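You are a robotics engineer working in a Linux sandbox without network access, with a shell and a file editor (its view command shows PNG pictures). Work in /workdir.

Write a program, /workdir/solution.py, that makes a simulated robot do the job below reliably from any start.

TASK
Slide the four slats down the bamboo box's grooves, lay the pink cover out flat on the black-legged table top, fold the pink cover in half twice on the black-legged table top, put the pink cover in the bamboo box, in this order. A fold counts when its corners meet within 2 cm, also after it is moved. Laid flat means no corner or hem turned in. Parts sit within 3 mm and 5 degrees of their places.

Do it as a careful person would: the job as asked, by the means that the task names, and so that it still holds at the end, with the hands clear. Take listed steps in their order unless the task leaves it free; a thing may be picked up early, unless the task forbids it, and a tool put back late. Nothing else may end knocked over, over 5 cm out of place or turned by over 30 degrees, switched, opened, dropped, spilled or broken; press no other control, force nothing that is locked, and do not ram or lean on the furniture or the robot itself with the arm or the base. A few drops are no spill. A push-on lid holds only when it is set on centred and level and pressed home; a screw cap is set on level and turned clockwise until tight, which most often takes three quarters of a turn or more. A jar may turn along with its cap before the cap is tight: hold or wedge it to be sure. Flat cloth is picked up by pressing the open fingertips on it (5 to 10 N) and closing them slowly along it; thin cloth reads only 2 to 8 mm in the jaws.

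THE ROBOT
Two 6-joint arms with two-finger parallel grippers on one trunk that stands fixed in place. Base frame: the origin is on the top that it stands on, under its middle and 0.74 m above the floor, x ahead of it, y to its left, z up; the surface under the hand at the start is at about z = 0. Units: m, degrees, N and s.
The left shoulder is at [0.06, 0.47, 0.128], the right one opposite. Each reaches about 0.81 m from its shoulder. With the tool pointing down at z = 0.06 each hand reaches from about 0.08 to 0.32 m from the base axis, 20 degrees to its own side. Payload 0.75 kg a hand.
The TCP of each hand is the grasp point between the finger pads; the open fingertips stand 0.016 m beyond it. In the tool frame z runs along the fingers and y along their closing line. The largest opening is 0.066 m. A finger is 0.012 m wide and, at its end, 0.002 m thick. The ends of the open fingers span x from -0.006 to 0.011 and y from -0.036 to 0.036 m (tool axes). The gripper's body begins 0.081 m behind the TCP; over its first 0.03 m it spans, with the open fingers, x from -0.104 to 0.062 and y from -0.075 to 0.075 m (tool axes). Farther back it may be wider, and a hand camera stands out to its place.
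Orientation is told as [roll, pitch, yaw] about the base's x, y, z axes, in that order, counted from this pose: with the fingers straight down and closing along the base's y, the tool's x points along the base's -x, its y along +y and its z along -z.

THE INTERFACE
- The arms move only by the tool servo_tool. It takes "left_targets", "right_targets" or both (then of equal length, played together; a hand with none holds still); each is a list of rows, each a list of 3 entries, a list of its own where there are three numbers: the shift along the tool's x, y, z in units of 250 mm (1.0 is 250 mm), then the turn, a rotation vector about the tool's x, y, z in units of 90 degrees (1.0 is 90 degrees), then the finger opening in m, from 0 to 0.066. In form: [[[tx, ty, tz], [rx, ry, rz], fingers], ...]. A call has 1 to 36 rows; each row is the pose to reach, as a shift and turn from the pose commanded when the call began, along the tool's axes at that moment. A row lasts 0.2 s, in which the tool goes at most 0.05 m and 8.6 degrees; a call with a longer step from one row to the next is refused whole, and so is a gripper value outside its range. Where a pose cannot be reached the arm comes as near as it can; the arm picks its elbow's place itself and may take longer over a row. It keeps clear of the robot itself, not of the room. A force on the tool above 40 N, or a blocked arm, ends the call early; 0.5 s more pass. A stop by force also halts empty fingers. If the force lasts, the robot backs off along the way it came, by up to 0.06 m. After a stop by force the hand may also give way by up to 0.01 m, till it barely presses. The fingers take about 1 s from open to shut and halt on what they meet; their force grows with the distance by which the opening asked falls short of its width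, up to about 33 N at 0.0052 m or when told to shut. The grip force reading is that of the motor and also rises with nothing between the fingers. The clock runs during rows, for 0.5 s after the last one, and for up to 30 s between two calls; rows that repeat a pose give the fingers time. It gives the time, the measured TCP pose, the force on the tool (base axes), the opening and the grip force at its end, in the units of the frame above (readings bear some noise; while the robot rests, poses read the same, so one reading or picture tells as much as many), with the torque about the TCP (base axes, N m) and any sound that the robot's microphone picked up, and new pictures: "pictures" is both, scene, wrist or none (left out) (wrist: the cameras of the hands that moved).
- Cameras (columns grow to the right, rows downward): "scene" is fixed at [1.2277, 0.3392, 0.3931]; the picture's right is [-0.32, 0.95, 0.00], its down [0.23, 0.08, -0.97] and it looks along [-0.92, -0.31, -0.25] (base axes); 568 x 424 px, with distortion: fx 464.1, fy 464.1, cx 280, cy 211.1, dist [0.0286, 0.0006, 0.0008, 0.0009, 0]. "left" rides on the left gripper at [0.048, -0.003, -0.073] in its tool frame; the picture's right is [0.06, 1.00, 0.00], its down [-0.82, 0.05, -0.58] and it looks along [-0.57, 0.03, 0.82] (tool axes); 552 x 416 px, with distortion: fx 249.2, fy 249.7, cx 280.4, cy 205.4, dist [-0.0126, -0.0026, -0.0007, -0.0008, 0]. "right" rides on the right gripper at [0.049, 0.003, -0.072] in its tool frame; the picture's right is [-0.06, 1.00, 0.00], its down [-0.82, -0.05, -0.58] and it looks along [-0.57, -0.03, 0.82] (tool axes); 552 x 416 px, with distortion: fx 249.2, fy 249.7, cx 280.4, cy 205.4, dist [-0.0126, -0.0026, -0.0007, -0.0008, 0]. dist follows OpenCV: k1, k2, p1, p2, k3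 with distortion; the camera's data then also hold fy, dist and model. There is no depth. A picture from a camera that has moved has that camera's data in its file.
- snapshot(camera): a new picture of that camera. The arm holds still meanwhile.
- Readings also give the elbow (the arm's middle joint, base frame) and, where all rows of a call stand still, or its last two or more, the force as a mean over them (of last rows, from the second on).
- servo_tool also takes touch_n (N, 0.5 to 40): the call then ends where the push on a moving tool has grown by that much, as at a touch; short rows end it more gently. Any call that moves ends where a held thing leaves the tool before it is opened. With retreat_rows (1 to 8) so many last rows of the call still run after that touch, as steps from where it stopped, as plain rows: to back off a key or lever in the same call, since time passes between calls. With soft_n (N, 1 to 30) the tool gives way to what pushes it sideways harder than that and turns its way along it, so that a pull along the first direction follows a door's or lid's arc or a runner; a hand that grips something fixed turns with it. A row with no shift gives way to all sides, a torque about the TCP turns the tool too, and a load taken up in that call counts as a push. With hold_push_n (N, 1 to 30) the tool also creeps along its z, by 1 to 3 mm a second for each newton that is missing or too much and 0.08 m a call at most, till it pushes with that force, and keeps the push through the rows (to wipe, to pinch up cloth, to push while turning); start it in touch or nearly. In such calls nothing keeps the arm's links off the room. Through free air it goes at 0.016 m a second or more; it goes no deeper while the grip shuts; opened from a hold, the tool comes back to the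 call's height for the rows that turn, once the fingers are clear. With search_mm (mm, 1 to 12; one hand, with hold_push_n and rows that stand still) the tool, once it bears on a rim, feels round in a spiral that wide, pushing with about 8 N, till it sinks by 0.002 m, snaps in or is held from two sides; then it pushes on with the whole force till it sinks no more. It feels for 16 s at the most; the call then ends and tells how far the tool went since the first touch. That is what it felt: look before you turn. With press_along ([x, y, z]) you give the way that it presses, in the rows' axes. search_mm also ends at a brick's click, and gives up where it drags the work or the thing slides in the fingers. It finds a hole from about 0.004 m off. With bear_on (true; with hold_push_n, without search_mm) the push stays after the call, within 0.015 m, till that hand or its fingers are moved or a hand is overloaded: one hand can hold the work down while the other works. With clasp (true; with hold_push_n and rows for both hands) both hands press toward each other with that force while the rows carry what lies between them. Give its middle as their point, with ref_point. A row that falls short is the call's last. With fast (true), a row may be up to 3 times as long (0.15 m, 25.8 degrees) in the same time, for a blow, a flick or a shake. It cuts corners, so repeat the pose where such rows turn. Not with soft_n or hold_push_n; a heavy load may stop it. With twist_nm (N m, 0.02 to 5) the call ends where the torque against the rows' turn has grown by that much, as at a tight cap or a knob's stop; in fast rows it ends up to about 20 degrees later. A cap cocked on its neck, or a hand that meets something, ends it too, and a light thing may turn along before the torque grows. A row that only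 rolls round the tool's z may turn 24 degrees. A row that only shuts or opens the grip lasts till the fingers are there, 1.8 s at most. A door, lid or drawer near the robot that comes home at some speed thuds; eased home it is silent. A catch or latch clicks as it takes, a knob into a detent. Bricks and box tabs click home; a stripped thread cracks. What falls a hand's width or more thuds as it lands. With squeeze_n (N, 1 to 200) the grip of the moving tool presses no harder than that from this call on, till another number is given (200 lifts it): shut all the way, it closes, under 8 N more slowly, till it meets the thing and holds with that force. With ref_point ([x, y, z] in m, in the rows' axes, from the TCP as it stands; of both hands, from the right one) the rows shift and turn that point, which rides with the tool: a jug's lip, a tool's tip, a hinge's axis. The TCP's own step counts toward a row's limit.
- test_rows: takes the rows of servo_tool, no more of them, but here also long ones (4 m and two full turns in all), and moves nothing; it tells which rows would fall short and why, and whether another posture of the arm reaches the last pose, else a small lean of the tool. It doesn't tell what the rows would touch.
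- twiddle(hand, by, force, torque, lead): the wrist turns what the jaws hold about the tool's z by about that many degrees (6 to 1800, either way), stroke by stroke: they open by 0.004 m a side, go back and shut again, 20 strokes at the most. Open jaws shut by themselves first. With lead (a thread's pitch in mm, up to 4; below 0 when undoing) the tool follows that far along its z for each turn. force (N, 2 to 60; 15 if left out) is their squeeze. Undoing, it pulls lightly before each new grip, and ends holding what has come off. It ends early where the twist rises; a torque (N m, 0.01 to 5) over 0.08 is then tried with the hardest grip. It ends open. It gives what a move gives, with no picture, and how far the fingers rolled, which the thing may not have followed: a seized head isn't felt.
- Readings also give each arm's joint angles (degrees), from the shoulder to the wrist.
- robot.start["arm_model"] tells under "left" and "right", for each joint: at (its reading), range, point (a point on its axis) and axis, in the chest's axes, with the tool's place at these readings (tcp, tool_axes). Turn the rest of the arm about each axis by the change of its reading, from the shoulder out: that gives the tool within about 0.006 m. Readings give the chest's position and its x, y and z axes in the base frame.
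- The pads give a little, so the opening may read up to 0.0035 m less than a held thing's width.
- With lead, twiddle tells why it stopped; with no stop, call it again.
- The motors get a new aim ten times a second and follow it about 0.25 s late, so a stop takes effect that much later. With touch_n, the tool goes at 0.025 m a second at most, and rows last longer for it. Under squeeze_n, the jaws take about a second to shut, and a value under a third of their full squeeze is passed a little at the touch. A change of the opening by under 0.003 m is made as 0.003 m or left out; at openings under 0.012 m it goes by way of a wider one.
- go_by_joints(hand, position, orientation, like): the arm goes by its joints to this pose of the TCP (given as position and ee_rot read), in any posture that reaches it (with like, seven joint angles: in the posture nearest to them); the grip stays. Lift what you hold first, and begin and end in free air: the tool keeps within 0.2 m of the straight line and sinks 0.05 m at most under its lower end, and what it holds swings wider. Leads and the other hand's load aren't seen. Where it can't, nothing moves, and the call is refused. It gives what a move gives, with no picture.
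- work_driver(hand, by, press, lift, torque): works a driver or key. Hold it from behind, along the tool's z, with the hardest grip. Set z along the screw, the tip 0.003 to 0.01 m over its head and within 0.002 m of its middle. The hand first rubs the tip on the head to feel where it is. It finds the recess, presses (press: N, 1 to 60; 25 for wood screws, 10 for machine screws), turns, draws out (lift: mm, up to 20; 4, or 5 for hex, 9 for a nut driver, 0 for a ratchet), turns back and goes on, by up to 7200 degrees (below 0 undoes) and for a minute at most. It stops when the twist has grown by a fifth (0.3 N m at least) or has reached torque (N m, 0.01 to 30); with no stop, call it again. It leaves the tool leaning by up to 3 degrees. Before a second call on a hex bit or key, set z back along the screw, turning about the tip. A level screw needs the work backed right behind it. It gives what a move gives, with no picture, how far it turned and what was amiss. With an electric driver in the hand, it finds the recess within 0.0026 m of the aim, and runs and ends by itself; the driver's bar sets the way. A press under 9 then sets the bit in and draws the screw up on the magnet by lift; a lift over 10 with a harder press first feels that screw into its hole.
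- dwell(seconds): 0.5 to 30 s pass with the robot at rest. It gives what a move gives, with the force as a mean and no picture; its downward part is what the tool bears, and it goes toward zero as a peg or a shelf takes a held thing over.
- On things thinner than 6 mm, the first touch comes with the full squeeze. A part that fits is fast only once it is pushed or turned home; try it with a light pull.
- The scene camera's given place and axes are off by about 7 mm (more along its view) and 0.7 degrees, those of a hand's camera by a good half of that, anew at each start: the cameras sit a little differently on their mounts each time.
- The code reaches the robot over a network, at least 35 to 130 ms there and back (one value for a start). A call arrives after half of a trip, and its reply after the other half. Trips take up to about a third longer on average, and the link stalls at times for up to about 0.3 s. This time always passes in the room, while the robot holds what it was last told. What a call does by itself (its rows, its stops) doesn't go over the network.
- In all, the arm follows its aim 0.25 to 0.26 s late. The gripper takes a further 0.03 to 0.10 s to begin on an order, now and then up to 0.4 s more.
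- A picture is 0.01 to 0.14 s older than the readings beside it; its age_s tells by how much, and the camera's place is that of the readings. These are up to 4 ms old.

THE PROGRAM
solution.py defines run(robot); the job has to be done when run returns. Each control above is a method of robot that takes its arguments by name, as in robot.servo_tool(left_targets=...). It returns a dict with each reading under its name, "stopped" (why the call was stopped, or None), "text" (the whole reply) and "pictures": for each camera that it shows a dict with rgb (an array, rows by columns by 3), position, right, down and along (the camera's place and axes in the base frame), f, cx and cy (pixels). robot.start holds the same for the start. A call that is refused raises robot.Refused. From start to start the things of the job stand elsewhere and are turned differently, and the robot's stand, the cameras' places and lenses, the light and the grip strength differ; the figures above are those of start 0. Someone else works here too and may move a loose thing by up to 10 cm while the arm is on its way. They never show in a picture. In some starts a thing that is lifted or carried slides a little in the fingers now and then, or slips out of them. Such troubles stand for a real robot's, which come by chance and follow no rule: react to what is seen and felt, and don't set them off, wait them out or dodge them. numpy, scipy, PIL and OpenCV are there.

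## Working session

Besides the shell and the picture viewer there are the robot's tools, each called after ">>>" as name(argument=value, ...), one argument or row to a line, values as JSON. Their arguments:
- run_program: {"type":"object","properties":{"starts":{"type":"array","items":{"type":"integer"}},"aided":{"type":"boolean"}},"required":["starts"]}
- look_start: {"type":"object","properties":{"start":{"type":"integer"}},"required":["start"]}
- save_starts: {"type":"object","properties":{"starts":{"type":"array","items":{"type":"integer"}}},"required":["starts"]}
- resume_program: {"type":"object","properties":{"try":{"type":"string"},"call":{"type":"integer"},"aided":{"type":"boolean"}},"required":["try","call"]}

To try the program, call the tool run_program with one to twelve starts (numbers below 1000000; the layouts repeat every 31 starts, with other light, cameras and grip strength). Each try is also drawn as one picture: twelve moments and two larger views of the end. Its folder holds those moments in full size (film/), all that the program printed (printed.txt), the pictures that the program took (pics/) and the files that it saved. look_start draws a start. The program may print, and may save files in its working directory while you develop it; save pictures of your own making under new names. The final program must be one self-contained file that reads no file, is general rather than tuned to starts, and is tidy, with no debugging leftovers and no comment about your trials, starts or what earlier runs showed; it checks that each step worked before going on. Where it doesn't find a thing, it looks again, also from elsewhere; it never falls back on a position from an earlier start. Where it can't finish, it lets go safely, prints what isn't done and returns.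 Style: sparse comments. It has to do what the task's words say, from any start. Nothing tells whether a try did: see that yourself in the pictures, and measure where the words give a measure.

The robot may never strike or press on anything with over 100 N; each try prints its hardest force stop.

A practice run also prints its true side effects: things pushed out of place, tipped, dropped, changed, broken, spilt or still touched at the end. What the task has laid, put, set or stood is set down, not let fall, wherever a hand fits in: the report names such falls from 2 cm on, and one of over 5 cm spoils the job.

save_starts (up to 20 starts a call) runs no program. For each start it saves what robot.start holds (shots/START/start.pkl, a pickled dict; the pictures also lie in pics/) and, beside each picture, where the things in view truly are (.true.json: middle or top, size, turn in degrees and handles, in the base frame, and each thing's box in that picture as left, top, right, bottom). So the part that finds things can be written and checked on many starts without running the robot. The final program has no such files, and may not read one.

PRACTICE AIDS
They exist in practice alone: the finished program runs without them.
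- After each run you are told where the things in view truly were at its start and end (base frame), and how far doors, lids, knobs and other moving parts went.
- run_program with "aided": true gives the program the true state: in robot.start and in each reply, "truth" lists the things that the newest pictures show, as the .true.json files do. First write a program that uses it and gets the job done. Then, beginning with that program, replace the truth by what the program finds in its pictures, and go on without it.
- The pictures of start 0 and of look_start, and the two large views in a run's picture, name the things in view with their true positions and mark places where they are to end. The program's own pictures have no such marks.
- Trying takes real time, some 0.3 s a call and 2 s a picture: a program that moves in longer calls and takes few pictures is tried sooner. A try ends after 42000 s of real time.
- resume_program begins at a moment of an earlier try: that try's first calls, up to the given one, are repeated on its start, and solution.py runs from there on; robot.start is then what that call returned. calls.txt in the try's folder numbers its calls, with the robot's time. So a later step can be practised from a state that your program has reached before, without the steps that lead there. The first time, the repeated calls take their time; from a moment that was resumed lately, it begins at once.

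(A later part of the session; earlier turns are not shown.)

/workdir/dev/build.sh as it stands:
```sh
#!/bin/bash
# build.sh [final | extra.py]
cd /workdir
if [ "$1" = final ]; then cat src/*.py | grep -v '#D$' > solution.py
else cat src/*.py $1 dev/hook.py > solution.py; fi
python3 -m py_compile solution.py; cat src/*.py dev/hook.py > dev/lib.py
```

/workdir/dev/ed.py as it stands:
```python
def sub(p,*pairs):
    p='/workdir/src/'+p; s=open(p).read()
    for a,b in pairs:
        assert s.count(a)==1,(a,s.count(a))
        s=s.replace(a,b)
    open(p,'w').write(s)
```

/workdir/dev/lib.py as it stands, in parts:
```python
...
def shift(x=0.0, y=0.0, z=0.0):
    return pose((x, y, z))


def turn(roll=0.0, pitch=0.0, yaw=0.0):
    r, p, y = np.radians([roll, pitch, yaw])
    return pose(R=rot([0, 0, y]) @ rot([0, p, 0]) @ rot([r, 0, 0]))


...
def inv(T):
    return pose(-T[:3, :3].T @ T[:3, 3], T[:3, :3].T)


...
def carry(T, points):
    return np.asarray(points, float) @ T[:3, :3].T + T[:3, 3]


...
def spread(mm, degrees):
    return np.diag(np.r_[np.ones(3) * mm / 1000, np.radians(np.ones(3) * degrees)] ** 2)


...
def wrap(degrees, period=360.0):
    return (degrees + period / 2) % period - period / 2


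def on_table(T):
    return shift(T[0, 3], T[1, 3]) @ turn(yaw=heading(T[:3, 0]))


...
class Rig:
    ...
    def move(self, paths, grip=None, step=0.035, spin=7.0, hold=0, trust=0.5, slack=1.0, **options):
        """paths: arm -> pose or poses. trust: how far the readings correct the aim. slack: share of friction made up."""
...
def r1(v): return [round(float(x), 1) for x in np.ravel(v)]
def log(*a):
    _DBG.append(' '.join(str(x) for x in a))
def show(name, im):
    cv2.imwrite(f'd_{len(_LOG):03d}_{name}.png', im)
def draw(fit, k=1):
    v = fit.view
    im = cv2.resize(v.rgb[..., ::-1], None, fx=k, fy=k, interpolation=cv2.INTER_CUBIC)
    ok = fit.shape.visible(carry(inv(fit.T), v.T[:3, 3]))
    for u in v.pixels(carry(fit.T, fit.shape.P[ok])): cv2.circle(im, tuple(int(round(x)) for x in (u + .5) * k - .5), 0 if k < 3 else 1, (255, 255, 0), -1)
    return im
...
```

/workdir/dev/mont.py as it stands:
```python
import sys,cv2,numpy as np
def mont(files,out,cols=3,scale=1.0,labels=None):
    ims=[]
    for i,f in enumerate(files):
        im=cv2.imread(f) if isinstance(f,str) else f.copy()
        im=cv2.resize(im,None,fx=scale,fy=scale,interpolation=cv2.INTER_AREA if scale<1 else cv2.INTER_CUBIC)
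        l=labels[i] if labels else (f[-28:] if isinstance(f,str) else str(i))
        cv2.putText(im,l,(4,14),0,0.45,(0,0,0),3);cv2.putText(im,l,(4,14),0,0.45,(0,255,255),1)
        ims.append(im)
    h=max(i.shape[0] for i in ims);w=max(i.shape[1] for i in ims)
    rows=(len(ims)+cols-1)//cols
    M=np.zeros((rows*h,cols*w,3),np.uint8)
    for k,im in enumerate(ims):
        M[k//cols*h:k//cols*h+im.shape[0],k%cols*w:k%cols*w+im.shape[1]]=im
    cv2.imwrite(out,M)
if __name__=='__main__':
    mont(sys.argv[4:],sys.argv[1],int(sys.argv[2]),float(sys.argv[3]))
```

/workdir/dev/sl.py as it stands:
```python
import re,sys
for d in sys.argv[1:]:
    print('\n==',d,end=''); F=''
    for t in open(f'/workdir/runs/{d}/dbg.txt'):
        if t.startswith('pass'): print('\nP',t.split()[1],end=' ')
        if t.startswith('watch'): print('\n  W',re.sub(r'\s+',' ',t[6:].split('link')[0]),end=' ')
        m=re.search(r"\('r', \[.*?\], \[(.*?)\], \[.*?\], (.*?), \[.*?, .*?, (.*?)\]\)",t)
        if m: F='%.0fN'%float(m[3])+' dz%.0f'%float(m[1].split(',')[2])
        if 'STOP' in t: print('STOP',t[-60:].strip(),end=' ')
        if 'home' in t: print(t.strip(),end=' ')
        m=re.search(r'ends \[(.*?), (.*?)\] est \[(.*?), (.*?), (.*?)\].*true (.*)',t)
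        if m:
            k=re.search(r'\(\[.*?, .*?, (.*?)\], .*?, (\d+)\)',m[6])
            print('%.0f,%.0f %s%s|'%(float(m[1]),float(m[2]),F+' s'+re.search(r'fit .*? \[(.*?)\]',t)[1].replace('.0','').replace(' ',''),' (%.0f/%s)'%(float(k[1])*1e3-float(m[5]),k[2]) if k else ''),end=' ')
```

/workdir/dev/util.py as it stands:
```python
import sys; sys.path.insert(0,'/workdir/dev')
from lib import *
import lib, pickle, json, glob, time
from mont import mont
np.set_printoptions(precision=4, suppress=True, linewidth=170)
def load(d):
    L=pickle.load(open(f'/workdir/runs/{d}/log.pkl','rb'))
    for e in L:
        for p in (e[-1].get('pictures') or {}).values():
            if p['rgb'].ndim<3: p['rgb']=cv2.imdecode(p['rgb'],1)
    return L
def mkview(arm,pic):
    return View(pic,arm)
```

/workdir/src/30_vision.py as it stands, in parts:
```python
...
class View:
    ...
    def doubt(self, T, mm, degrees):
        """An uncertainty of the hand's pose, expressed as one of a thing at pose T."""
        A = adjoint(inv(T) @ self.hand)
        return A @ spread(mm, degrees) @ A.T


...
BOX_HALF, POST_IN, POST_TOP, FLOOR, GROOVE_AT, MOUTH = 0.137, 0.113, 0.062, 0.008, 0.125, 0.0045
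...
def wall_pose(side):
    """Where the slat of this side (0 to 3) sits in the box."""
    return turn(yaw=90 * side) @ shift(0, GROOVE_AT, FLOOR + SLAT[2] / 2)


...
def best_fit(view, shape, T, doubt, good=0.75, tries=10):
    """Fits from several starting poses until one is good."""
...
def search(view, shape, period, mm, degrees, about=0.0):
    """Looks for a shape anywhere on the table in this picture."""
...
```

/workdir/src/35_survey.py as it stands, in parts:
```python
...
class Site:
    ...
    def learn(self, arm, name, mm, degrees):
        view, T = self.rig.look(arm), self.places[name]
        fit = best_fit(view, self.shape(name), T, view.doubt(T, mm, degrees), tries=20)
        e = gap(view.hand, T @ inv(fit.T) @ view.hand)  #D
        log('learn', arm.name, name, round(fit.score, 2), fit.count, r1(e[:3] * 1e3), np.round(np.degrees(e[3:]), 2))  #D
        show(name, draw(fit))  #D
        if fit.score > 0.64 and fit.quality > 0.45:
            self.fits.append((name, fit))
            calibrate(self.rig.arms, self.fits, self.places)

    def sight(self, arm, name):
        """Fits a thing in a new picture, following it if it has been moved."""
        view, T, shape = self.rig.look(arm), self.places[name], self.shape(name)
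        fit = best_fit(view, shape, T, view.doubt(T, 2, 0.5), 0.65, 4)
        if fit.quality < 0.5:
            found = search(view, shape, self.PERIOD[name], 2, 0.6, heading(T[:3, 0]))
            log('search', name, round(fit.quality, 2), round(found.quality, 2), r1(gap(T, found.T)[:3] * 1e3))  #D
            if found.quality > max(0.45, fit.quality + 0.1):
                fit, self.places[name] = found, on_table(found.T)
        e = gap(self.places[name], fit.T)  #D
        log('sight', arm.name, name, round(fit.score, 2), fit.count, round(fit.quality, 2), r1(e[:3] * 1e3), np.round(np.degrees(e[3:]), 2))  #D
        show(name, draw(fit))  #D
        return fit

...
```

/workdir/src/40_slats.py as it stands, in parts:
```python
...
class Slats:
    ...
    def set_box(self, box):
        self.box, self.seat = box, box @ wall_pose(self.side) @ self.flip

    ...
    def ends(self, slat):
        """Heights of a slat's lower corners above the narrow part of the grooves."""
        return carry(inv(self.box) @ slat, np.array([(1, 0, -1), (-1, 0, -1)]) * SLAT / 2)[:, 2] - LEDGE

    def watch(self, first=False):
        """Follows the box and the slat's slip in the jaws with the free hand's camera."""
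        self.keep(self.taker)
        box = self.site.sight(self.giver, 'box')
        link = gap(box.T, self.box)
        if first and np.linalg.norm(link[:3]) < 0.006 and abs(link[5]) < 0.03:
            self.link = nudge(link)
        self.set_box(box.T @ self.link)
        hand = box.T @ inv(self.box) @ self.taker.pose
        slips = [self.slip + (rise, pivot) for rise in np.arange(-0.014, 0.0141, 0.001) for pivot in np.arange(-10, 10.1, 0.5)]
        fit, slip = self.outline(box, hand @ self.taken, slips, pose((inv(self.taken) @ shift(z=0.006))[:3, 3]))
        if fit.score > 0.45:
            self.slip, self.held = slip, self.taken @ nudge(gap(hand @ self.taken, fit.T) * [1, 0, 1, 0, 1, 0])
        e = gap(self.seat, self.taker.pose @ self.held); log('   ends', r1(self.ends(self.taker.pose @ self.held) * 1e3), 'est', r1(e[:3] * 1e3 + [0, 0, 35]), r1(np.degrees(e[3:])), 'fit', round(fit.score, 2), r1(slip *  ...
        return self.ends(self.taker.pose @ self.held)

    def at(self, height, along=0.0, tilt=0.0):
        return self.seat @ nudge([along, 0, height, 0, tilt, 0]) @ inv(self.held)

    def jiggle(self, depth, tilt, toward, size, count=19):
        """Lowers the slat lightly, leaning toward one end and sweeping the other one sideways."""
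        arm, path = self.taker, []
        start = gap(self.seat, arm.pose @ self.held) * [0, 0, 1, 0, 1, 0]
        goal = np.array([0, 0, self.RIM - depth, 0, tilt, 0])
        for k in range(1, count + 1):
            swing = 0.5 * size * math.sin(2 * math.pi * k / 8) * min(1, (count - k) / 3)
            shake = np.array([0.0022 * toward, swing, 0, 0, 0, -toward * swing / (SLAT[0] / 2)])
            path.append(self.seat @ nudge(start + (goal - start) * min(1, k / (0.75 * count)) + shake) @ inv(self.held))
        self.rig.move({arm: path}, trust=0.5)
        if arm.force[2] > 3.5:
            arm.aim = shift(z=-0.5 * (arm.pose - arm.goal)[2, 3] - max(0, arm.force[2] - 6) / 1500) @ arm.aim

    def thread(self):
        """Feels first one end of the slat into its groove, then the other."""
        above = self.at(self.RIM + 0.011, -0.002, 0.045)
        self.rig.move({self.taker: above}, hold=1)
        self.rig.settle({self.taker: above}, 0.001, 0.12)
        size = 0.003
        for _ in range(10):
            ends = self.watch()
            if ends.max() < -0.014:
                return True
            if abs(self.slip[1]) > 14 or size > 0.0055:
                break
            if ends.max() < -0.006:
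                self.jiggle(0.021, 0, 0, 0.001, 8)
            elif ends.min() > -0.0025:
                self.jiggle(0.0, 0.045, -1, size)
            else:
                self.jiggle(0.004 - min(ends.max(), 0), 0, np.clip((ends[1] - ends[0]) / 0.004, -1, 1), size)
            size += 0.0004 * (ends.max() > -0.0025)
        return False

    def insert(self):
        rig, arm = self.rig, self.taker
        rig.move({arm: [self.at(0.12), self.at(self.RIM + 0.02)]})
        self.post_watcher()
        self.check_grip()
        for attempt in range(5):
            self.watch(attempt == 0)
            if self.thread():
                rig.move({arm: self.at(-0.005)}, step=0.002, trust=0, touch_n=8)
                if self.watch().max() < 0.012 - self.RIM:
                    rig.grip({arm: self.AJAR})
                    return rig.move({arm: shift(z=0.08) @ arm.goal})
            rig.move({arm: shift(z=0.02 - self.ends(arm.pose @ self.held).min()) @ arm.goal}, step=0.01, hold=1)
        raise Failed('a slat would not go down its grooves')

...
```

```bash
cd /workdir && python3 dev/sl.py 013_start2 013_start5 013_start6 013_start3 | cut -c1-520
```

```text
== 013_start2
P 0.86 16,18 1N dz-2 s2,1 (-0/0)| 6,16 -0N dz-0 s2,1 (0/2)| -5,3 1N dz-1 s1,0.5 (0/2)| -4,-1 0N dz2 s1,1 (0/1)| -6,-4 1N dz0 s1,1.5 (0/0)| -8,-8 -1N dz-0 s1,1.5 (0/0)| -21,-21 -0N dz0 s1,1.5 (1/0)| STOP now lies on the row's line, as far along as the tool got"] -52,-50 5N dz0 s1,2 (0/0)| home [-0.2, -0.1] 0.73 150 
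P 0.8 19,16 1N dz-2 s1,0 (0/1)| 5,17 -0N dz-0 s1,0.5 (0/2)| -3,3 3N dz0 s1,-1 (1/1)| -2,-7 0N dz-1 s1,-2 (0/2)| -3,-7 -1N dz0 s1,-3 (0/1)| -8,-8 0N dz-1 s1,-3 (-0/0)| -23,-22 0N dz-2 s1,-2.5 (-1/0)| STOP now lies on the row's line, as far along as the tool got"] -48,-49 0N dz0 s2,-3 (-2/0)| home [3.0, 1.1] 0.83 150 
P 0.88 16,17 1N dz-3 s1,0.5 (-0/1)| 6,16 0N dz-0 s1,0 (-1/2)| -10,5 2N dz-2 s1,1 (-0/3)| -9,-1 -0N dz-1 s2,3 (-1/0)| -7,-6 0N dz-1 s2,3.5 (-0/1)| -22,-22 0N dz-0 s1,3.5 (-0/1)| STOP now lies on the row's line, as far along as the tool got"] -52,-48 -0N dz0 s2,4.5 (-1/0)| home [-2.8, 2.0] 0.59 111 
P 0.91 19,15 1N dz-0 s1,-0.5 (-1/1)| 6,16 -0N dz-0 s1,-0.5 (-1/3)| 5,2 4N dz2 s2,-4 (-1/0)| 4,1 2N dz3 s1,-8 (-1/0)| 5,1 4N dz2 s1,-11.5 (-1/0)| 5,2 4N dz2 s2,-15 (-1/0)| 18,14 -0N dz-2 s2,-15 (0/1)| 8,16 0N dz-0 s1,-15 (-1/3)| 20,32 -0N dz1 s1,-15 (-1/3)| 7,15 0N dz-0 s1,-15 (-1/3)| 15,27 0N dz-2 s2,-15 (1/3)| 9,15 1N dz-1 s1,-15 (-1/3)| 20,27 0N dz-0 s1,-15 (-0/3)| 7,15 -0N dz-0 s1,-15 (-1/3)| 
== 013_start5
P 0.92 15,14 1N dz-2 s-0,0 (0/0)| 5,17 0N dz0 s-0,0.5 (0/2)| -2,1 6N dz-0 s-1,-1.5 (1/1)| -5,4 0N dz-1 s-1,-2.5 (0/2)| -4,-2 -0N dz1 s-1,-2 (1/1)| -8,-6 0N dz-1 s-1,-1.5 (1/1)| -10,-9 1N dz-0 s-0,-1 (1/0)| -22,-21 2N dz0 s-1,-1 (1/0)| STOP now lies on the row's line, as far along as the tool got"] -52,-51 4N dz0 s-0,-0.5 (0/0)| home [-0.0, -0.1] 0.79 150 
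P 0.91 9,18 1N dz-1 s-3,2.5 (-0/2)| 6,16 0N dz-0 s-3,2.5 (-0/2)| -4,3 6N dz0 s-4,2 (2/1)| -7,-3 1N dz-1 s-3,3 (-0/1)| -10,-8 0N dz-1 s-4,3.5 (1/0)| -21,-23 -0N dz-1 s-4,3.5 (1/1)| STOP now lies on the row's line, as far along as the tool got"] -55,-49 0N dz0 s-4,5 (1/0)| home [2.1, 1.8] 0.85 152 
P 0.91 19,17 1N dz-1 s1,-0.5 (-1/1)| 4,16 -0N dz-0 s-0,-0.5 (0/3)| -2,3 4N dz-0 s1,-1.5 (0/1)| -3,3 2N dz-0 s1,-3 (0/1)| -12,-3 1N dz-2 s-0,-0.5 (0/1)| -7,-9 0N dz-1 s-0,-1 (1/1)| -22,-20 1N dz-0 s-0,-0.5 (0/0)| STOP now lies on the row's line, as far along as the tool got"] -48,-48 4N dz0 s2,-0.5 (-3/0)| home [1.2, 2.7] 0.63 147 
P 0.87 19,16 2N dz-2 s2,-0.5 (-1/1)| 6,17 -0N dz0 s2,-0.5 (-2/3)| -4,5 -0N dz0 s2,-1 (-2/2)| -6,-1 1N dz1 s2,-0.5 (-2/1)| -6,-6 -1N dz-0 s1,-0.5 (-1/0)| -10,-9 -0N dz-0 s2,-0.5 (-1/0)| -21,-21 2N dz1 s2,0 (-1/0)| STOP now lies on the row's line, as far along as the tool got"] -52,-51 2N dz0 s1,0 (0/0)| home [-0.5, -0.2] 0.99 152 
== 013_start6
P 0.9 16,13 1N dz-3 s-0,0 (0/1)| 6,17 0N dz1 s-0,0 (1/2)| -3,2 -0N dz-1 s-1,-1.5 (1/1)| -5,1 1N dz2 s-0,-0.5 (0/1)| -5,-2 0N dz1 s-1,0 (0/1)| -6,-6 -0N dz0 s-1,0 (1/0)| -10,-10 1N dz-1 s-1,0 (0/0)| -21,-21 -0N dz-0 s-1,0 (0/0)| STOP now lies on the row's line, as far along as the tool got"] -53,-52 5N dz0 s-1,0.5 (1/0)| home [-2.1, -2.0] 1.0 75 
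P 0.81 -0,20 1N dz-0 s-6,5 (0/5)| 9,18 0N dz1 s-5,4.5 (-0/2)| -8,2 -1N dz-2 s-6,5 (0/3)| -8,-1 -0N dz-0 s-5,6.5 (-0/2)| -6,-4 1N dz-0 s-5,7 (-1/1)| -8,-8 0N dz-0 s-5,7.5 (-1/0)| -20,-21 3N dz-0 s-5,7.5 (-1/0)| STOP now lies on the row's line, as far along as the tool got"] -47,-48 5N dz0 s-5,7 (-3/0)| home [3.2, 1.0] 0.8 150 
P 0.81 1,12 2N dz0 s-10,2.5 (1/2)| 7,14 -1N dz-1 s-10,2 (0/2)| -8,6 1N dz-1 s-10,2.5 (0/3)| -9,1 -2N dz1 s-10,5 (0/1)| -12,1 2N dz-1 s-10,8 (1/2)| -11,1 1N dz-0 s-10,11 (1/2)| -11,0 0N dz-0 s-10,13.5 (1/2)| -8,0 0N dz-0 s-9,15.5 (-0/1)| 20,26 -2N dz-1 s-9,15 (-0/1)| 7,16 -2N dz0 s-9,15 (0/2)| 13,26 -3N dz-5 s-9,15.5 (1/2)| 6,17 -3N dz1 s-9,15.5 (0/2)| 20,28 -3N dz-1 s-9,15 (0/2)| 4,16 -2N dz-1 s-9,15.5 (1/2)| 18,26 -3N dz-5 s-9,15 (0/2)| 6,17 -2N dz0 s-9,15 (1/2)| 
== 013_start3
P 0.92 16,13 2N dz-2 s-1,0 (0/1)| 6,16 -1N dz-0 s-1,0 (0/3)| -4,4 0N dz-0 s-1,-0.5 (1/2)| -3,-2 0N dz2 s-1,-0.5 (0/0)| -7,-8 -0N dz-2 s-1,-0.5 (0/0)| -21,-22 1N dz-1 s-1,-0.5 (0/0)| STOP now lies on the row's line, as far along as the tool got"] -52,-51 2N dz0 s-1,-0.5 (0/0)| home [0.1, -0.0] 0.81 150 
P 0.94 16,18 2N dz-0 s-0,1 (-0/0)| 7,16 -0N dz-1 s1,0.5 (-2/2)| -2,4 -1N dz1 s1,-1 (-1/1)| -7,7 0N dz-0 s1,0 (-1/3)| -8,-4 0N dz-1 s1,1 (0/0)| -10,-8 0N dz-0 s-0,1.5 (1/1)| -22,-22 1N dz-1 s-0,2 (2/2)| STOP now lies on the row's line, as far along as the tool got"] -55,-48 -0N dz0 s1,3.5 (0/0)| home [1.2, 2.6] 0.84 147 
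P 0.92 2,16 3N dz-2 s-5,4 (0/3)| 6,15 1N dz-0 s-6,3.5 (0/2)| -4,5 -0N dz0 s-6,3 (0/1)| -4,-3 0N dz1 s-6,3 (1/1)| -18,-11 0N dz-0 s-12,5 (0/2)| -22,-21 1N dz-0 s-12,5.5 (1/1)| STOP now lies on the row's line, as far along as the tool got"] -49,-47 -0N dz0 s-9,6 (-3/0)| home [1.1, 2.7] 0.58 147 
P 0.92 18,19 2N dz-0 s2,0.5 (-1/0)| 8,15 1N dz-0 s1,0 (-1/2)| 4,4 5N dz3 s1,-3 (-2/1)| 1,4 0N dz1 s2,-5 (-2/1)| 1,4 2N dz2 s2,-7.5 (-2/1)| 1,4 0N dz2 s2,-9.5 (-1/1)| 1,4 6N dz2 s2,-11.5 (-2/2)| -5,4 1N dz-1 s2,-11.5 (-2/2)| -12,-8 -0N dz-3 s1,-10.5 (0/1)| 22,29 0N dz-1 s2,-10 (-1/2)| 6,13 -0N dz1 s1,-10.5 (0/2)| -5,4 0N dz-4 s2,-10.5 (-2/2)| -10,-7 0N dz-2 s2,-9.5 (1/1)| -22,-22 1N dz-1 s1,-9.5 (1/1)| STOP now lies on the row's line, as far along as the tool got"] -51,-51 0N dz0 s1,-9 (0/1)| home [-0.6, -0.2] 0.97 
```

```bash
cd /workdir && cat > dev/sl2.py <<'EOF'
from util import *
import re,sys
run,k=sys.argv[1],int(sys.argv[2]); L=load(run); w=-1; n=0
for t in open(f'/workdir/runs/{run}/dbg.txt'):
    if t.startswith('pass'): w+=1
    if t.startswith('  snap'): i=int(t.split()[1])
    if w==k and 'ends' in t and n<int(sys.argv[3]):
        n+=1; tr=L[i][2]['truth']; b=[x for x in tr if x['name']=='bamboo box' and 'top' not in x][0]
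        m=re.search(r'true \[\((\[.*?\]), (.*?), ',t); c=eval(m[1]); yaw=float(m[2]); TB=shift(*b['centre'][:2])@turn(yaw=wrap(b['yaw'],90))
        S=min((TB@wall_pose(j) for j in range(4)),key=lambda S:np.linalg.norm(S[:2,3]-c[:2])); S=S@turn(yaw=180*(S[:3,0]@(S[:3,3]-[.06,-.47,0])>0))
        print(t.split('fit')[0].strip(),'true',r1(carry(inv(S),c)[:2]*1e3),'yaw',wrap(yaw-b['yaw'],90),'box',b['centre'][:2],b['yaw'])
EOF
cd dev; python3 sl2.py 013_start2 3 6; echo; python3 sl2.py 013_start3 3 9; echo; python3 sl2.py 013_start6 2 8; python3 mont.py /tmp/m.png 2 1.5 $(ls ../runs/013_start6/d_*watch.png | tail -10 | head -1) $(ls ../runs/013_start2/d_*watch.png | tail -10 | head -1)
```

```text
ends [18.8, 14.6] est [2.0, -1.4, 102.7] [-0.0, -1.0, -2.0] true [2.4, 0.0] yaw 0.0 box [0.309, -0.399] -92.0
ends [5.5, 16.4] est [-1.5, -0.5, 96.9] [0.4, 2.6, 0.5] true [-0.7, 0.9] yaw 2.0 box [0.309, -0.399] -92.0
ends [4.8, 2.0] est [-1.1, 1.2, 89.4] [0.0, -0.7, -0.4] true [-1.7, 2.9] yaw 1.0 box [0.309, -0.399] -92.0
ends [4.5, 1.4] est [-2.6, 0.0, 88.9] [-0.4, -0.8, -0.2] true [-2.7, 1.8] yaw 2.0 box [0.309, -0.399] -92.0
ends [5.0, 1.2] est [-3.0, -0.4, 89.1] [-0.3, -0.9, -0.1] true [-3.7, 0.8] yaw 2.0 box [0.309, -0.399] -92.0
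ends [5.0, 1.8] est [-2.8, -1.1, 89.4] [-0.4, -0.8, -0.1] true [-3.6, -0.2] yaw 2.0 box [0.309, -0.399] -92.0

ends [17.6, 18.9] est [4.5, 0.1, 104.3] [-0.0, 0.3, -0.3] true [2.8, 0.9] yaw -1.0 box [0.304, -0.402] -89.0
ends [7.8, 15.1] est [-2.0, -2.1, 97.4] [1.3, 1.7, -0.4] true [-3.2, 1.0] yaw 0.0 box [0.304, -0.402] -89.0
ends [3.9, 3.7] est [-2.5, 1.1, 89.8] [-0.1, -0.1, 0.2] true [-4.1, 4.1] yaw 0.0 box [0.304, -0.402] -89.0
ends [1.1, 4.1] est [-2.4, -0.8, 88.6] [-0.2, 0.7, -0.3] true [-3.1, 2.0] yaw 0.0 box [0.304, -0.402] -89.0
ends [1.1, 4.3] est [-2.4, -1.0, 88.7] [-0.1, 0.8, -0.1] true [-4.1, 2.1] yaw 0.0 box [0.304, -0.402] -89.0
ends [1.0, 3.8] est [-2.9, -0.8, 88.4] [-0.4, 0.7, -0.1] true [-4.1, 2.1] yaw 0.0 box [0.304, -0.402] -89.0
ends [0.8, 4.3] est [-3.0, -0.5, 88.5] [-0.4, 0.9, -0.0] true [-4.1, 2.1] yaw 0.0 box [0.304, -0.402] -89.0
ends [-5.3, 4.4] est [-1.7, -1.2, 85.5] [0.1, 2.4, -0.1] true [-3.2, 1.0] yaw -1.0 box [0.304, -0.403] -89.0
ends [-11.7, -8.3] est [3.2, 0.7, 76.0] [0.8, 0.8, 0.1] true [-0.2, -0.0] yaw 0.0 box [0.302, -0.406] -89.0

ends [1.2, 11.7] est [-1.6, -2.1, 92.4] [-0.3, 2.5, 0.0] true [-5.3, -2.1] yaw 0.0 box [0.309, -0.4] -92.0
ends [6.8, 14.2] est [-1.3, 0.0, 96.5] [-0.2, 1.8, -0.2] true [-5.4, -0.1] yaw 0.0 box [0.309, -0.4] -92.0
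ends [-8.3, 6.2] est [-4.0, 0.1, 84.9] [0.0, 3.5, 0.0] true [-7.4, 0.8] yaw 0.0 box [0.309, -0.4] -92.0
ends [-9.3, 0.8] est [2.7, -0.2, 81.7] [-0.0, 2.5, -0.2] true [-1.4, 0.0] yaw 0.0 box [0.309, -0.4] -92.0
ends [-11.8, 0.6] est [2.3, -0.8, 80.3] [0.1, 3.0, -0.0] true [-1.4, 0.0] yaw 0.0 box [0.309, -0.4] -92.0
ends [-11.3, 0.6] est [2.2, -0.1, 80.6] [-0.1, 2.9, 0.0] true [-1.4, 0.0] yaw 0.0 box [0.309, -0.4] -92.0
ends [-10.6, 0.5] est [2.5, -0.0, 80.9] [-0.0, 2.7, -0.0] true [-1.4, 1.0] yaw 0.0 box [0.309, -0.399] -92.0
ends [-8.1, 0.3] est [2.3, 0.1, 82.1] [-0.0, 2.0, -0.0] true [-1.4, 0.0] yaw 0.0 box [0.31, -0.399] -92.0
```

View /tmp/m.png

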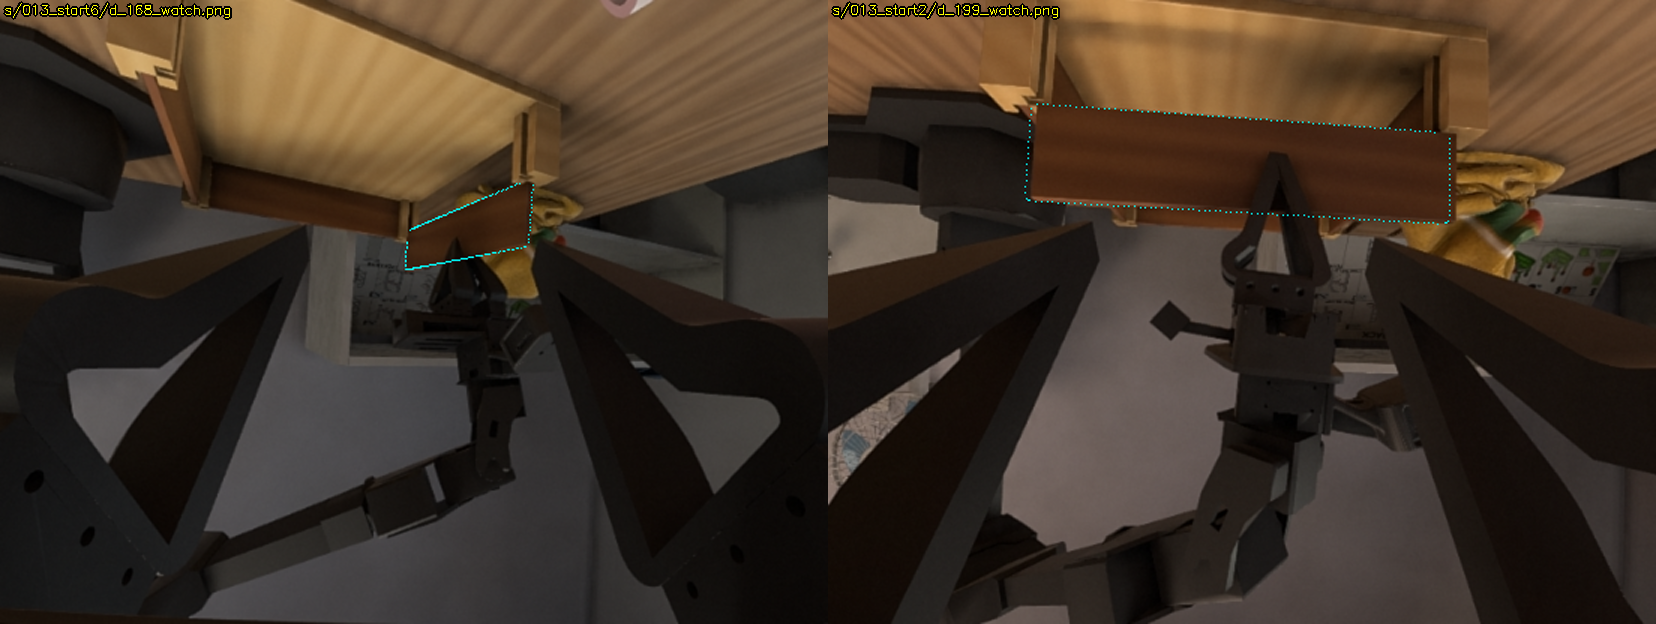

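```bash
cd /workdir && python3 - <<'EOF'
import sys; sys.path.insert(0,'dev')
from ed import sub
sub('35_survey.py',("""        fit = best_fit(view, shape, T, view.doubt(T, 2, 0.5), 0.65, 4)
""","""        fit = best_fit(view, shape, T, view.doubt(T, 2, 0.5) + spread((3, 3, 0), (0, 0, 1.2)), 0.72, 6)
"""),("""                fit, self.places[name] = found, on_table(found.T)
""","""                fit = found
"""),("""        show(name, draw(fit))  #D
        return fit
""","""        show(name, draw(fit))  #D
        if fit.quality > 0.45:
            self.places[name] = on_table(fit.T)
        return fit
"""))
sub('40_slats.py',("[0.0022 * toward, swing,","[(1.2 * size - 0.0014) * toward, swing,"),
("            if abs(self.slip[1]) > 14 or size > 0.0055:\n","            if abs(self.slip[1] - pivot) > 11 or size > 0.0051:\n"),
("        size = 0.003\n","        size, pivot = 0.003, self.slip[1]\n"),
("self.jiggle(0.0, 0.045, -1, size)","self.jiggle(-0.5 * max(ends[0], 0) * (ends[0] < 0.005), 0.045, -1, size)"),
("size += 0.0004 *","size += 0.0005 *"),
("""            rig.move({arm: shift(z=0.02 - self.ends(arm.pose @ self.held).min()) @ arm.goal}, step=0.01, hold=1)
""","""            rig.move({arm: shift(z=0.015 - self.ends(arm.pose @ self.held).min()) @ arm.goal}, step=0.01, hold=1)
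            self.level()
"""),
("    def insert(self):\n",'''    def level(self):
        """Stands the slat on the posts, beside the grooves, to turn it back straight in the jaws."""
        rig, arm = self.rig, self.taker
        beside = self.seat @ shift(0, 0.006, POST_TOP - FLOOR)
        rig.move({arm: shift(z=0.008) @ beside @ inv(self.held)}, hold=1)
        self.held, self.slip = self.taken @ shift(z=self.slip[0]), self.slip * [1, 0]
        rig.move({arm: shift(z=-0.003) @ beside @ inv(self.held)}, step=0.003, spin=1.5, trust=0, hold=1)
        rig.move({arm: self.at(self.RIM + 0.02)}, hold=1)

    def insert(self):
'''),
("        self.set_box(box.T @ self.link)\n        hand","        self.set_box(box.T @ self.link)\n        log('   link', r1(link[:3] * 1e3), r1(np.degrees(link[3:])))  #D\n        hand"))
s=open('dev/sl.py').read().replace("        if 'STOP' in t: print('STOP',t[-60:].strip(),end=' ')","        if 'STOP' in t and 'touch' not in t: print('STOP',t[8:90].strip(),end=' ')").replace("%(float(m[1]),float(m[2]),F+","%(float(m[1]),float(m[2]),F.split(' ')[0]+")
open('dev/sl.py','w').write(s)
EOF
grep -h STOP runs/013_start5/dbg.txt | head -1; dev/build.sh
```

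```text
  STOP ["stopped in row 18 (right hand): the force on the tool changed by as much as was asked; the commanded pose now lies on the row's line, as far along as the tool got"]
```

>>> run_program(
  starts=[2,6,4,7,8,10,11,12],
  aided=true,
)

```text
start 2: the program ran to its end; ended at 441 s after 240 calls; force stops 0; side effects: none; picture: runs/014_start2/film.png
truly, at the start (base frame, m): side slat middle [0.296, 0.347, 0.034], turned 19.0 degrees; side slat middle [0.313, 0.3, 0.034], turned 19.0 degrees; side slat middle [0.329, 0.252, 0.034], turned 19.0 degrees; side slat middle [0.345, 0.205, 0.034], turned 19.0 degrees; pink cover middle [0.355, -0.059, 0.021], its own corners [[0.281, 0.054, 0.04], [0.318, -0.106, 0.003], [0.369, -0.193, 0.003], [0.449, 0.079, 0.01]], 32% lying open; black-legged table top top [0.29, -0.05, 0.0], turned -90.0 degrees; bamboo box top [0.305, -0.4, 0.009], turned 0.0 degrees; slat insert middle [0.321, 0.276, 0.012], turned -71.0 degrees; bamboo box middle [0.305, -0.4, 0.031], turned -90.0 degrees; yellow t-shirt middle [0.594, -0.5, 0.035], its own corners (two of the hem, then the upper outer ends) [[0.513, -0.495, 0.002], [0.589, -0.477, 0.001], [0.61, -0.598, 0.001], [0.533, -0.427, 0.003]], the middle of its top edge [0.686, -0.552, 0.002], 17% lying open
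truly, at the end (base frame, m): side slat middle [0.321, -0.279, 0.035], turned 178.0 degrees; side slat middle [0.441, -0.41, 0.035], turned -92.0 degrees; side slat middle [0.191, -0.398, 0.035], turned -92.0 degrees; side slat middle [0.31, -0.529, 0.035], turned 178.0 degrees; pink cover middle [0.355, -0.059, 0.021], its own corners [[0.281, 0.054, 0.04], [0.318, -0.106, 0.003], [0.369, -0.193, 0.003], [0.449, 0.079, 0.01]], 32% lying open; bamboo box top [0.316, -0.404, 0.009], turned -2.0 degrees; bamboo box middle [0.316, -0.404, 0.031], turned -92.0 degrees; yellow t-shirt middle [0.594, -0.5, 0.035], its own corners (two of the hem, then the upper outer ends) [[0.513, -0.495, 0.002], [0.589, -0.477, 0.001], [0.61, -0.598, 0.001], [0.533, -0.427, 0.003]], the middle of its top edge [0.686, -0.552, 0.002], 17% lying open

start 6: the program ran to its end; ended at 495 s after 274 calls; force stops 0; side effects: none; picture: runs/014_start6/film.png
truly, at the start (base frame, m): side slat middle [0.316, 0.343, 0.034], turned 3.0 degrees; side slat middle [0.319, 0.293, 0.034], turned 3.0 degrees; side slat middle [0.322, 0.243, 0.034], turned 3.0 degrees; side slat middle [0.324, 0.193, 0.034], turned 3.0 degrees; pink cover middle [0.355, -0.059, 0.021], its own corners [[0.281, 0.054, 0.04], [0.318, -0.106, 0.003], [0.369, -0.193, 0.003], [0.449, 0.079, 0.01]], 32% lying open; black-legged table top top [0.29, -0.05, 0.0], turned -90.0 degrees; bamboo box top [0.305, -0.4, 0.009], turned 0.0 degrees; bamboo box middle [0.305, -0.4, 0.031], turned -90.0 degrees; yellow t-shirt middle [0.594, -0.5, 0.035], its own corners (two of the hem, then the upper outer ends) [[0.513, -0.495, 0.002], [0.589, -0.477, 0.001], [0.61, -0.598, 0.001], [0.533, -0.427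, 0.003]], the middle of its top edge [0.686, -0.552, 0.002], 17% lying open; slat insert middle [0.32, 0.268, 0.012], turned -87.0 degrees
truly, at the end (base frame, m): side slat middle [0.314, -0.28, 0.035], turned 180.0 degrees; side slat middle [0.438, -0.406, 0.035], turned -90.0 degrees; side slat middle [0.188, -0.404, 0.035], turned -90.0 degrees; side slat middle [0.312, -0.53, 0.035], turned 180.0 degrees; pink cover middle [0.355, -0.059, 0.021], its own corners [[0.281, 0.054, 0.04], [0.318, -0.106, 0.003], [0.369, -0.193, 0.003], [0.449, 0.079, 0.01]], 32% lying open; bamboo box top [0.313, -0.405, 0.009], turned 0.0 degrees; bamboo box middle [0.313, -0.405, 0.031], turned -90.0 degrees; yellow t-shirt middle [0.594, -0.5, 0.035], its own corners (two of the hem, then the upper outer ends) [[0.513, -0.495, 0.002], [0.589, -0.477, 0.001], [0.61, -0.598, 0.001], [0.533, -0.427, 0.003]], the middle of its top edge [0.686, -0.552, 0.002], 17% lying open; slat insert middle [0.32, 0.269, 0.012], turned -87.0 degrees

start 4: the program ran to its end; ended at 436 s after 241 calls; force stops 0; side effects: none; picture: runs/014_start4/film.png
truly, at the start (base frame, m): side slat middle [0.367, 0.349, 0.034], turned -6.0 degrees; side slat middle [0.361, 0.299, 0.034], turned -6.0 degrees; side slat middle [0.356, 0.249, 0.034], turned -6.0 degrees; side slat middle [0.351, 0.2, 0.034], turned -6.0 degrees; pink cover middle [0.355, -0.059, 0.021], its own corners [[0.281, 0.054, 0.04], [0.318, -0.106, 0.003], [0.369, -0.193, 0.003], [0.449, 0.079, 0.01]], 32% lying open; black-legged table top top [0.29, -0.05, 0.0], turned -90.0 degrees; bamboo box top [0.305, -0.4, 0.009], turned 0.0 degrees; slat insert middle [0.359, 0.274, 0.012], turned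 -96.0 degrees; bamboo box middle [0.305, -0.4, 0.031], turned -90.0 degrees; yellow t-shirt middle [0.594, -0.5, 0.035], its own corners (two of the hem, then the upper outer ends) [[0.513, -0.495, 0.002], [0.589, -0.477, 0.001], [0.61, -0.598, 0.001], [0.533, -0.427, 0.003]], the middle of its top edge [0.686, -0.552, 0.002], 17% lying open
truly, at the end (base frame, m): side slat middle [0.318, -0.286, 0.035], turned 177.0 degrees; side slat middle [0.188, -0.406, 0.035], turned -93.0 degrees; side slat middle [0.438, -0.418, 0.035], turned -93.0 degrees; side slat middle [0.307, -0.536, 0.035], turned 177.0 degrees; pink cover middle [0.355, -0.059, 0.021], its own corners [[0.281, 0.054, 0.04], [0.318, -0.106, 0.003], [0.369, -0.193, 0.003], [0.449, 0.079, 0.01]], 32% lying open; bamboo box top [0.313, -0.412, 0.009], turned -3.0 degrees; bamboo box middle [0.313, -0.412, 0.031], turned -93.0 degrees; yellow t-shirt middle [0.594, -0.5, 0.035], its own corners (two of the hem, then the upper outer ends) [[0.513, -0.495, 0.002], [0.589, -0.477, 0.001], [0.61, -0.598, 0.001], [0.533, -0.427, 0.003]], the middle of its top edge [0.686, -0.552, 0.002], 17% lying open; panel insert middle [0.23, -0.345, -0.228], turned -90.0 degrees

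start 7: the program ran to its end; ended at 112 s after 64 calls; force stops 0; side effects: none; picture: runs/014_start7/film.png
truly, at the start (base frame, m): side slat middle [0.324, 0.357, 0.034], turned -5.0 degrees; side slat middle [0.32, 0.308, 0.034], turned -5.0 degrees; side slat middle [0.316, 0.258, 0.034], turned -5.0 degrees; side slat middle [0.312, 0.208, 0.034], turned -5.0 degrees; pink cover middle [0.355, -0.059, 0.021], its own corners [[0.281, 0.054, 0.04], [0.318, -0.106, 0.003], [0.369, -0.193, 0.003], [0.449, 0.079, 0.01]], 32% lying open; bamboo box top [0.305, -0.4, 0.009], turned 0.0 degrees; bamboo box middle [0.305, -0.4, 0.031], turned -90.0 degrees; yellow t-shirt middle [0.594, -0.5, 0.035], its own corners (two of the hem, then the upper outer ends) [[0.513, -0.495, 0.002], [0.589, -0.477, 0.001], [0.61, -0.598, 0.001], [0.533, -0.427, 0.003]], the middle of its top edge [0.686, -0.552, 0.002], 17% lying open; slat insert middle [0.318, 0.283, 0.012], turned -95.0 degrees
truly, at the end (base frame, m): side slat middle [0.324, 0.357, 0.034], turned -5.0 degrees; side slat middle [0.32, 0.308, 0.034], turned -5.0 degrees; side slat middle [0.316, 0.258, 0.034], turned -5.0 degrees; side slat middle [0.312, 0.208, 0.034], turned -5.0 degrees; pink cover middle [0.355, -0.059, 0.021], its own corners [[0.281, 0.054, 0.04], [0.318, -0.106, 0.003], [0.369, -0.193, 0.003], [0.449, 0.079, 0.01]], 32% lying open; bamboo box top [0.305, -0.4, 0.009], turned 0.0 degrees; slat insert middle [0.318, 0.283, 0.012], turned -95.0 degrees; bamboo box middle [0.305, -0.4, 0.031], turned -90.0 degrees; yellow t-shirt middle [0.594, -0.5, 0.035], its own corners (two of the hem, then the upper outer ends) [[0.513, -0.495, 0.002], [0.589,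 -0.477, 0.001], [0.61, -0.598, 0.001], [0.533, -0.427, 0.003]], the middle of its top edge [0.686, -0.552, 0.002], 17% lying open
aw_out
    raise Failed('no slat could be drawn from the rack')
<run_path>.Failed: no slat could be drawn from the rack

start 8: the program ran to its end; ended at 406 s after 215 calls; force stops 0; side effects: none; picture: runs/014_start8/film.png
truly, at the start (base frame, m): side slat middle [0.313, 0.353, 0.034], turned 14.0 degrees; side slat middle [0.325, 0.304, 0.034], turned 14.0 degrees; side slat middle [0.336, 0.256, 0.034], turned 14.0 degrees; side slat middle [0.348, 0.207, 0.034], turned 14.0 degrees; pink cover middle [0.355, -0.059, 0.021], its own corners [[0.281, 0.054, 0.04], [0.318, -0.106, 0.003], [0.369, -0.193, 0.003], [0.449, 0.079, 0.01]], 32% lying open; bamboo box top [0.305, -0.4, 0.009], turned 0.0 degrees; slat insert middle [0.331, 0.28, 0.012], turned -76.0 degrees; bamboo box middle [0.305, -0.4, 0.031], turned -90.0 degrees; yellow t-shirt middle [0.594, -0.5, 0.035], its own corners (two of the hem, then the upper outer ends) [[0.513, -0.495, 0.002], [0.589, -0.477, 0.001], [0.61, -0.598, 0.001], [0.533, -0.427, 0.003]], the middle of its top edge [0.686, -0.552, 0.002], 17% lying open
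truly, at the end (base frame, m): side slat middle [0.303, -0.273, 0.035], turned -180.0 degrees; side slat middle [0.178, -0.4, 0.035], turned -90.0 degrees; side slat middle [0.428, -0.399, 0.035], turned -90.0 degrees; side slat middle [0.303, -0.524, 0.035], turned -180.0 degrees; pink cover middle [0.355, -0.059, 0.021], its own corners [[0.281, 0.054, 0.04], [0.318, -0.106, 0.003], [0.369, -0.193, 0.003], [0.449, 0.079, 0.01]], 32% lying open; bamboo box top [0.303, -0.399, 0.009], turned 0.0 degrees; bamboo box middle [0.303, -0.399, 0.031], turned -90.0 degrees; yellow t-shirt middle [0.594, -0.5, 0.035], its own corners (two of the hem, then the upper outer ends) [[0.513, -0.495, 0.002], [0.589, -0.477, 0.001], [0.61, -0.598, 0.001], [0.533, -0.427, 0.003]], the middle of its top edge [0.686, -0.552, 0.002], 17% lying open

start 10: the program ran to its end; ended at 489 s after 261 calls; force stops 0; side effects: none; picture: runs/014_start10/film.png
truly, at the start (base frame, m): side slat middle [0.313, 0.337, 0.034], turned 11.0 degrees; side slat middle [0.322, 0.288, 0.034], turned 11.0 degrees; side slat middle [0.331, 0.239, 0.034], turned 11.0 degrees; side slat middle [0.34, 0.19, 0.034], turned 11.0 degrees; pink cover middle [0.355, -0.059, 0.021], its own corners [[0.281, 0.054, 0.04], [0.318, -0.106, 0.003], [0.369, -0.193, 0.003], [0.449, 0.079, 0.01]], 32% lying open; bamboo box top [0.305, -0.4, 0.009], turned 0.0 degrees; slat insert middle [0.327, 0.263, 0.012], turned -79.0 degrees; bamboo box middle [0.305, -0.4, 0.031], turned -90.0 degrees; yellow t-shirt middle [0.594, -0.5, 0.035], its own corners (two of the hem, then the upper outer ends) [[0.513, -0.495, 0.002], [0.589, -0.477, 0.001], [0.61, -0.598, 0.001], [0.533, -0.427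, 0.003]], the middle of its top edge [0.686, -0.552, 0.002], 17% lying open
truly, at the end (base frame, m): side slat middle [0.306, -0.275, 0.035], turned 180.0 degrees; side slat middle [0.181, -0.4, 0.035], turned -90.0 degrees; side slat middle [0.431, -0.401, 0.035], turned -90.0 degrees; side slat middle [0.305, -0.525, 0.035], turned 180.0 degrees; pink cover middle [0.355, -0.059, 0.021], its own corners [[0.281, 0.054, 0.04], [0.318, -0.106, 0.003], [0.369, -0.193, 0.003], [0.449, 0.079, 0.01]], 32% lying open; bamboo box top [0.306, -0.4, 0.009], turned 0.0 degrees; bamboo box middle [0.306, -0.4, 0.031], turned -90.0 degrees; yellow t-shirt middle [0.594, -0.5, 0.035], its own corners (two of the hem, then the upper outer ends) [[0.513, -0.495, 0.002], [0.589, -0.477, 0.001], [0.61, -0.598, 0.001], [0.533, -0.427, 0.003]], the middle of its top edge [0.686, -0.552, 0.002], 17% lying open; slat insert middle [0.327, 0.263, 0.012], turned -79.0 degrees

start 11: the program ran to its end; ended at 410 s after 230 calls; force stops 0; side effects: none; picture: runs/014_start11/film.png
truly, at the start (base frame, m): side slat middle [0.304, 0.341, 0.034], turned -3.0 degrees; side slat middle [0.302, 0.291, 0.034], turned -3.0 degrees; side slat middle [0.299, 0.241, 0.034], turned -3.0 degrees; side slat middle [0.296, 0.191, 0.034], turned -3.0 degrees; pink cover middle [0.355, -0.059, 0.021], its own corners [[0.281, 0.054, 0.04], [0.318, -0.106, 0.003], [0.369, -0.193, 0.003], [0.449, 0.079, 0.01]], 32% lying open; bamboo box top [0.305, -0.4, 0.009], turned 0.0 degrees; bamboo box middle [0.305, -0.4, 0.031], turned -90.0 degrees; yellow t-shirt middle [0.594, -0.5, 0.035], its own corners (two of the hem, then the upper outer ends) [[0.513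, -0.495, 0.002], [0.589, -0.477, 0.001], [0.61, -0.598, 0.001], [0.533, -0.427, 0.003]], the middle of its top edge [0.686, -0.552, 0.002], 17% lying open; slat insert middle [0.3, 0.266, 0.012], turned -93.0 degrees
truly, at the end (base frame, m): side slat middle [0.304, -0.271, 0.035], turned -180.0 degrees; side slat middle [0.178, -0.397, 0.035], turned -90.0 degrees; side slat middle [0.428, -0.397, 0.035], turned -90.0 degrees; side slat middle [0.303, -0.522, 0.035], turned -180.0 degrees; pink cover middle [0.355, -0.059, 0.021], its own corners [[0.281, 0.054, 0.04], [0.318, -0.106, 0.003], [0.369, -0.193, 0.003], [0.449, 0.079, 0.01]], 32% lying open; bamboo box top [0.303, -0.396, 0.009], turned 0.0 degrees; bamboo box middle [0.303, -0.396, 0.031], turned -90.0 degrees; yellow t-shirt middle [0.594, -0.5, 0.035], its own corners (two of the hem, then the upper outer ends) [[0.513, -0.495, 0.002], [0.589, -0.477, 0.001], [0.61, -0.598, 0.001], [0.533, -0.427, 0.003]], the middle of its top edge [0.686, -0.552, 0.002], 17% lying open; slat insert middle [0.3, 0.266, 0.012], turned -93.0 degrees

start 12: the program ran to its end; ended at 508 s after 291 calls; force stops 0; side effects: none; picture: runs/014_start12/film.png
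truly, at the start (base frame, m): side slat middle [0.354, 0.337, 0.034], turned 8.0 degrees; side slat middle [0.361, 0.288, 0.034], turned 8.0 degrees; side slat middle [0.368, 0.238, 0.034], turned 8.0 degrees; side slat middle [0.375, 0.189, 0.034], turned 8.0 degrees; pink cover middle [0.355, -0.059, 0.021], its own corners [[0.281, 0.054, 0.04], [0.318, -0.106, 0.003], [0.369, -0.193, 0.003], [0.449, 0.079, 0.01]], 32% lying open; bamboo box top [0.305, -0.4, 0.009], turned 0.0 degrees; slat insert middle [0.364, 0.263, 0.012], turned -82.0 degrees; bamboo box middle [0.305, -0.4, 0.031], turned -90.0 degrees; yellow t-shirt middle [0.594, -0.5, 0.035], its own corners (two of the hem, then the upper outer ends) [[0.513, -0.495, 0.002], [0.589, -0.477, 0.001], [0.61, -0.598, 0.001], [0.533, -0.427, 0.003]], the middle of its top edge [0.686, -0.552, 0.002], 17% lying open
truly, at the end (base frame, m): side slat middle [0.297, -0.296, 0.035], turned -178.0 degrees; side slat middle [0.178, -0.426, 0.035], turned -88.0 degrees; side slat middle [0.427, -0.416, 0.035], turned -88.0 degrees; side slat middle [0.306, -0.546, 0.035], turned -178.0 degrees; pink cover middle [0.355, -0.059, 0.021], its own corners [[0.281, 0.054, 0.04], [0.318, -0.106, 0.003], [0.369, -0.193, 0.003], [0.449, 0.079, 0.01]], 32% lying open; bamboo box top [0.302, -0.421, 0.009], turned 2.0 degrees; bamboo box middle [0.302, -0.421, 0.031], turned -88.0 degrees; yellow t-shirt middle [0.594, -0.5, 0.035], its own corners (two of the hem, then the upper outer ends) [[0.513, -0.495, 0.002], [0.589, -0.477, 0.001], [0.61, -0.598, 0.001], [0.533, -0.427, 0.003]], the middle of its top edge [0.686, -0.552, 0.002], 17% lying open
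```

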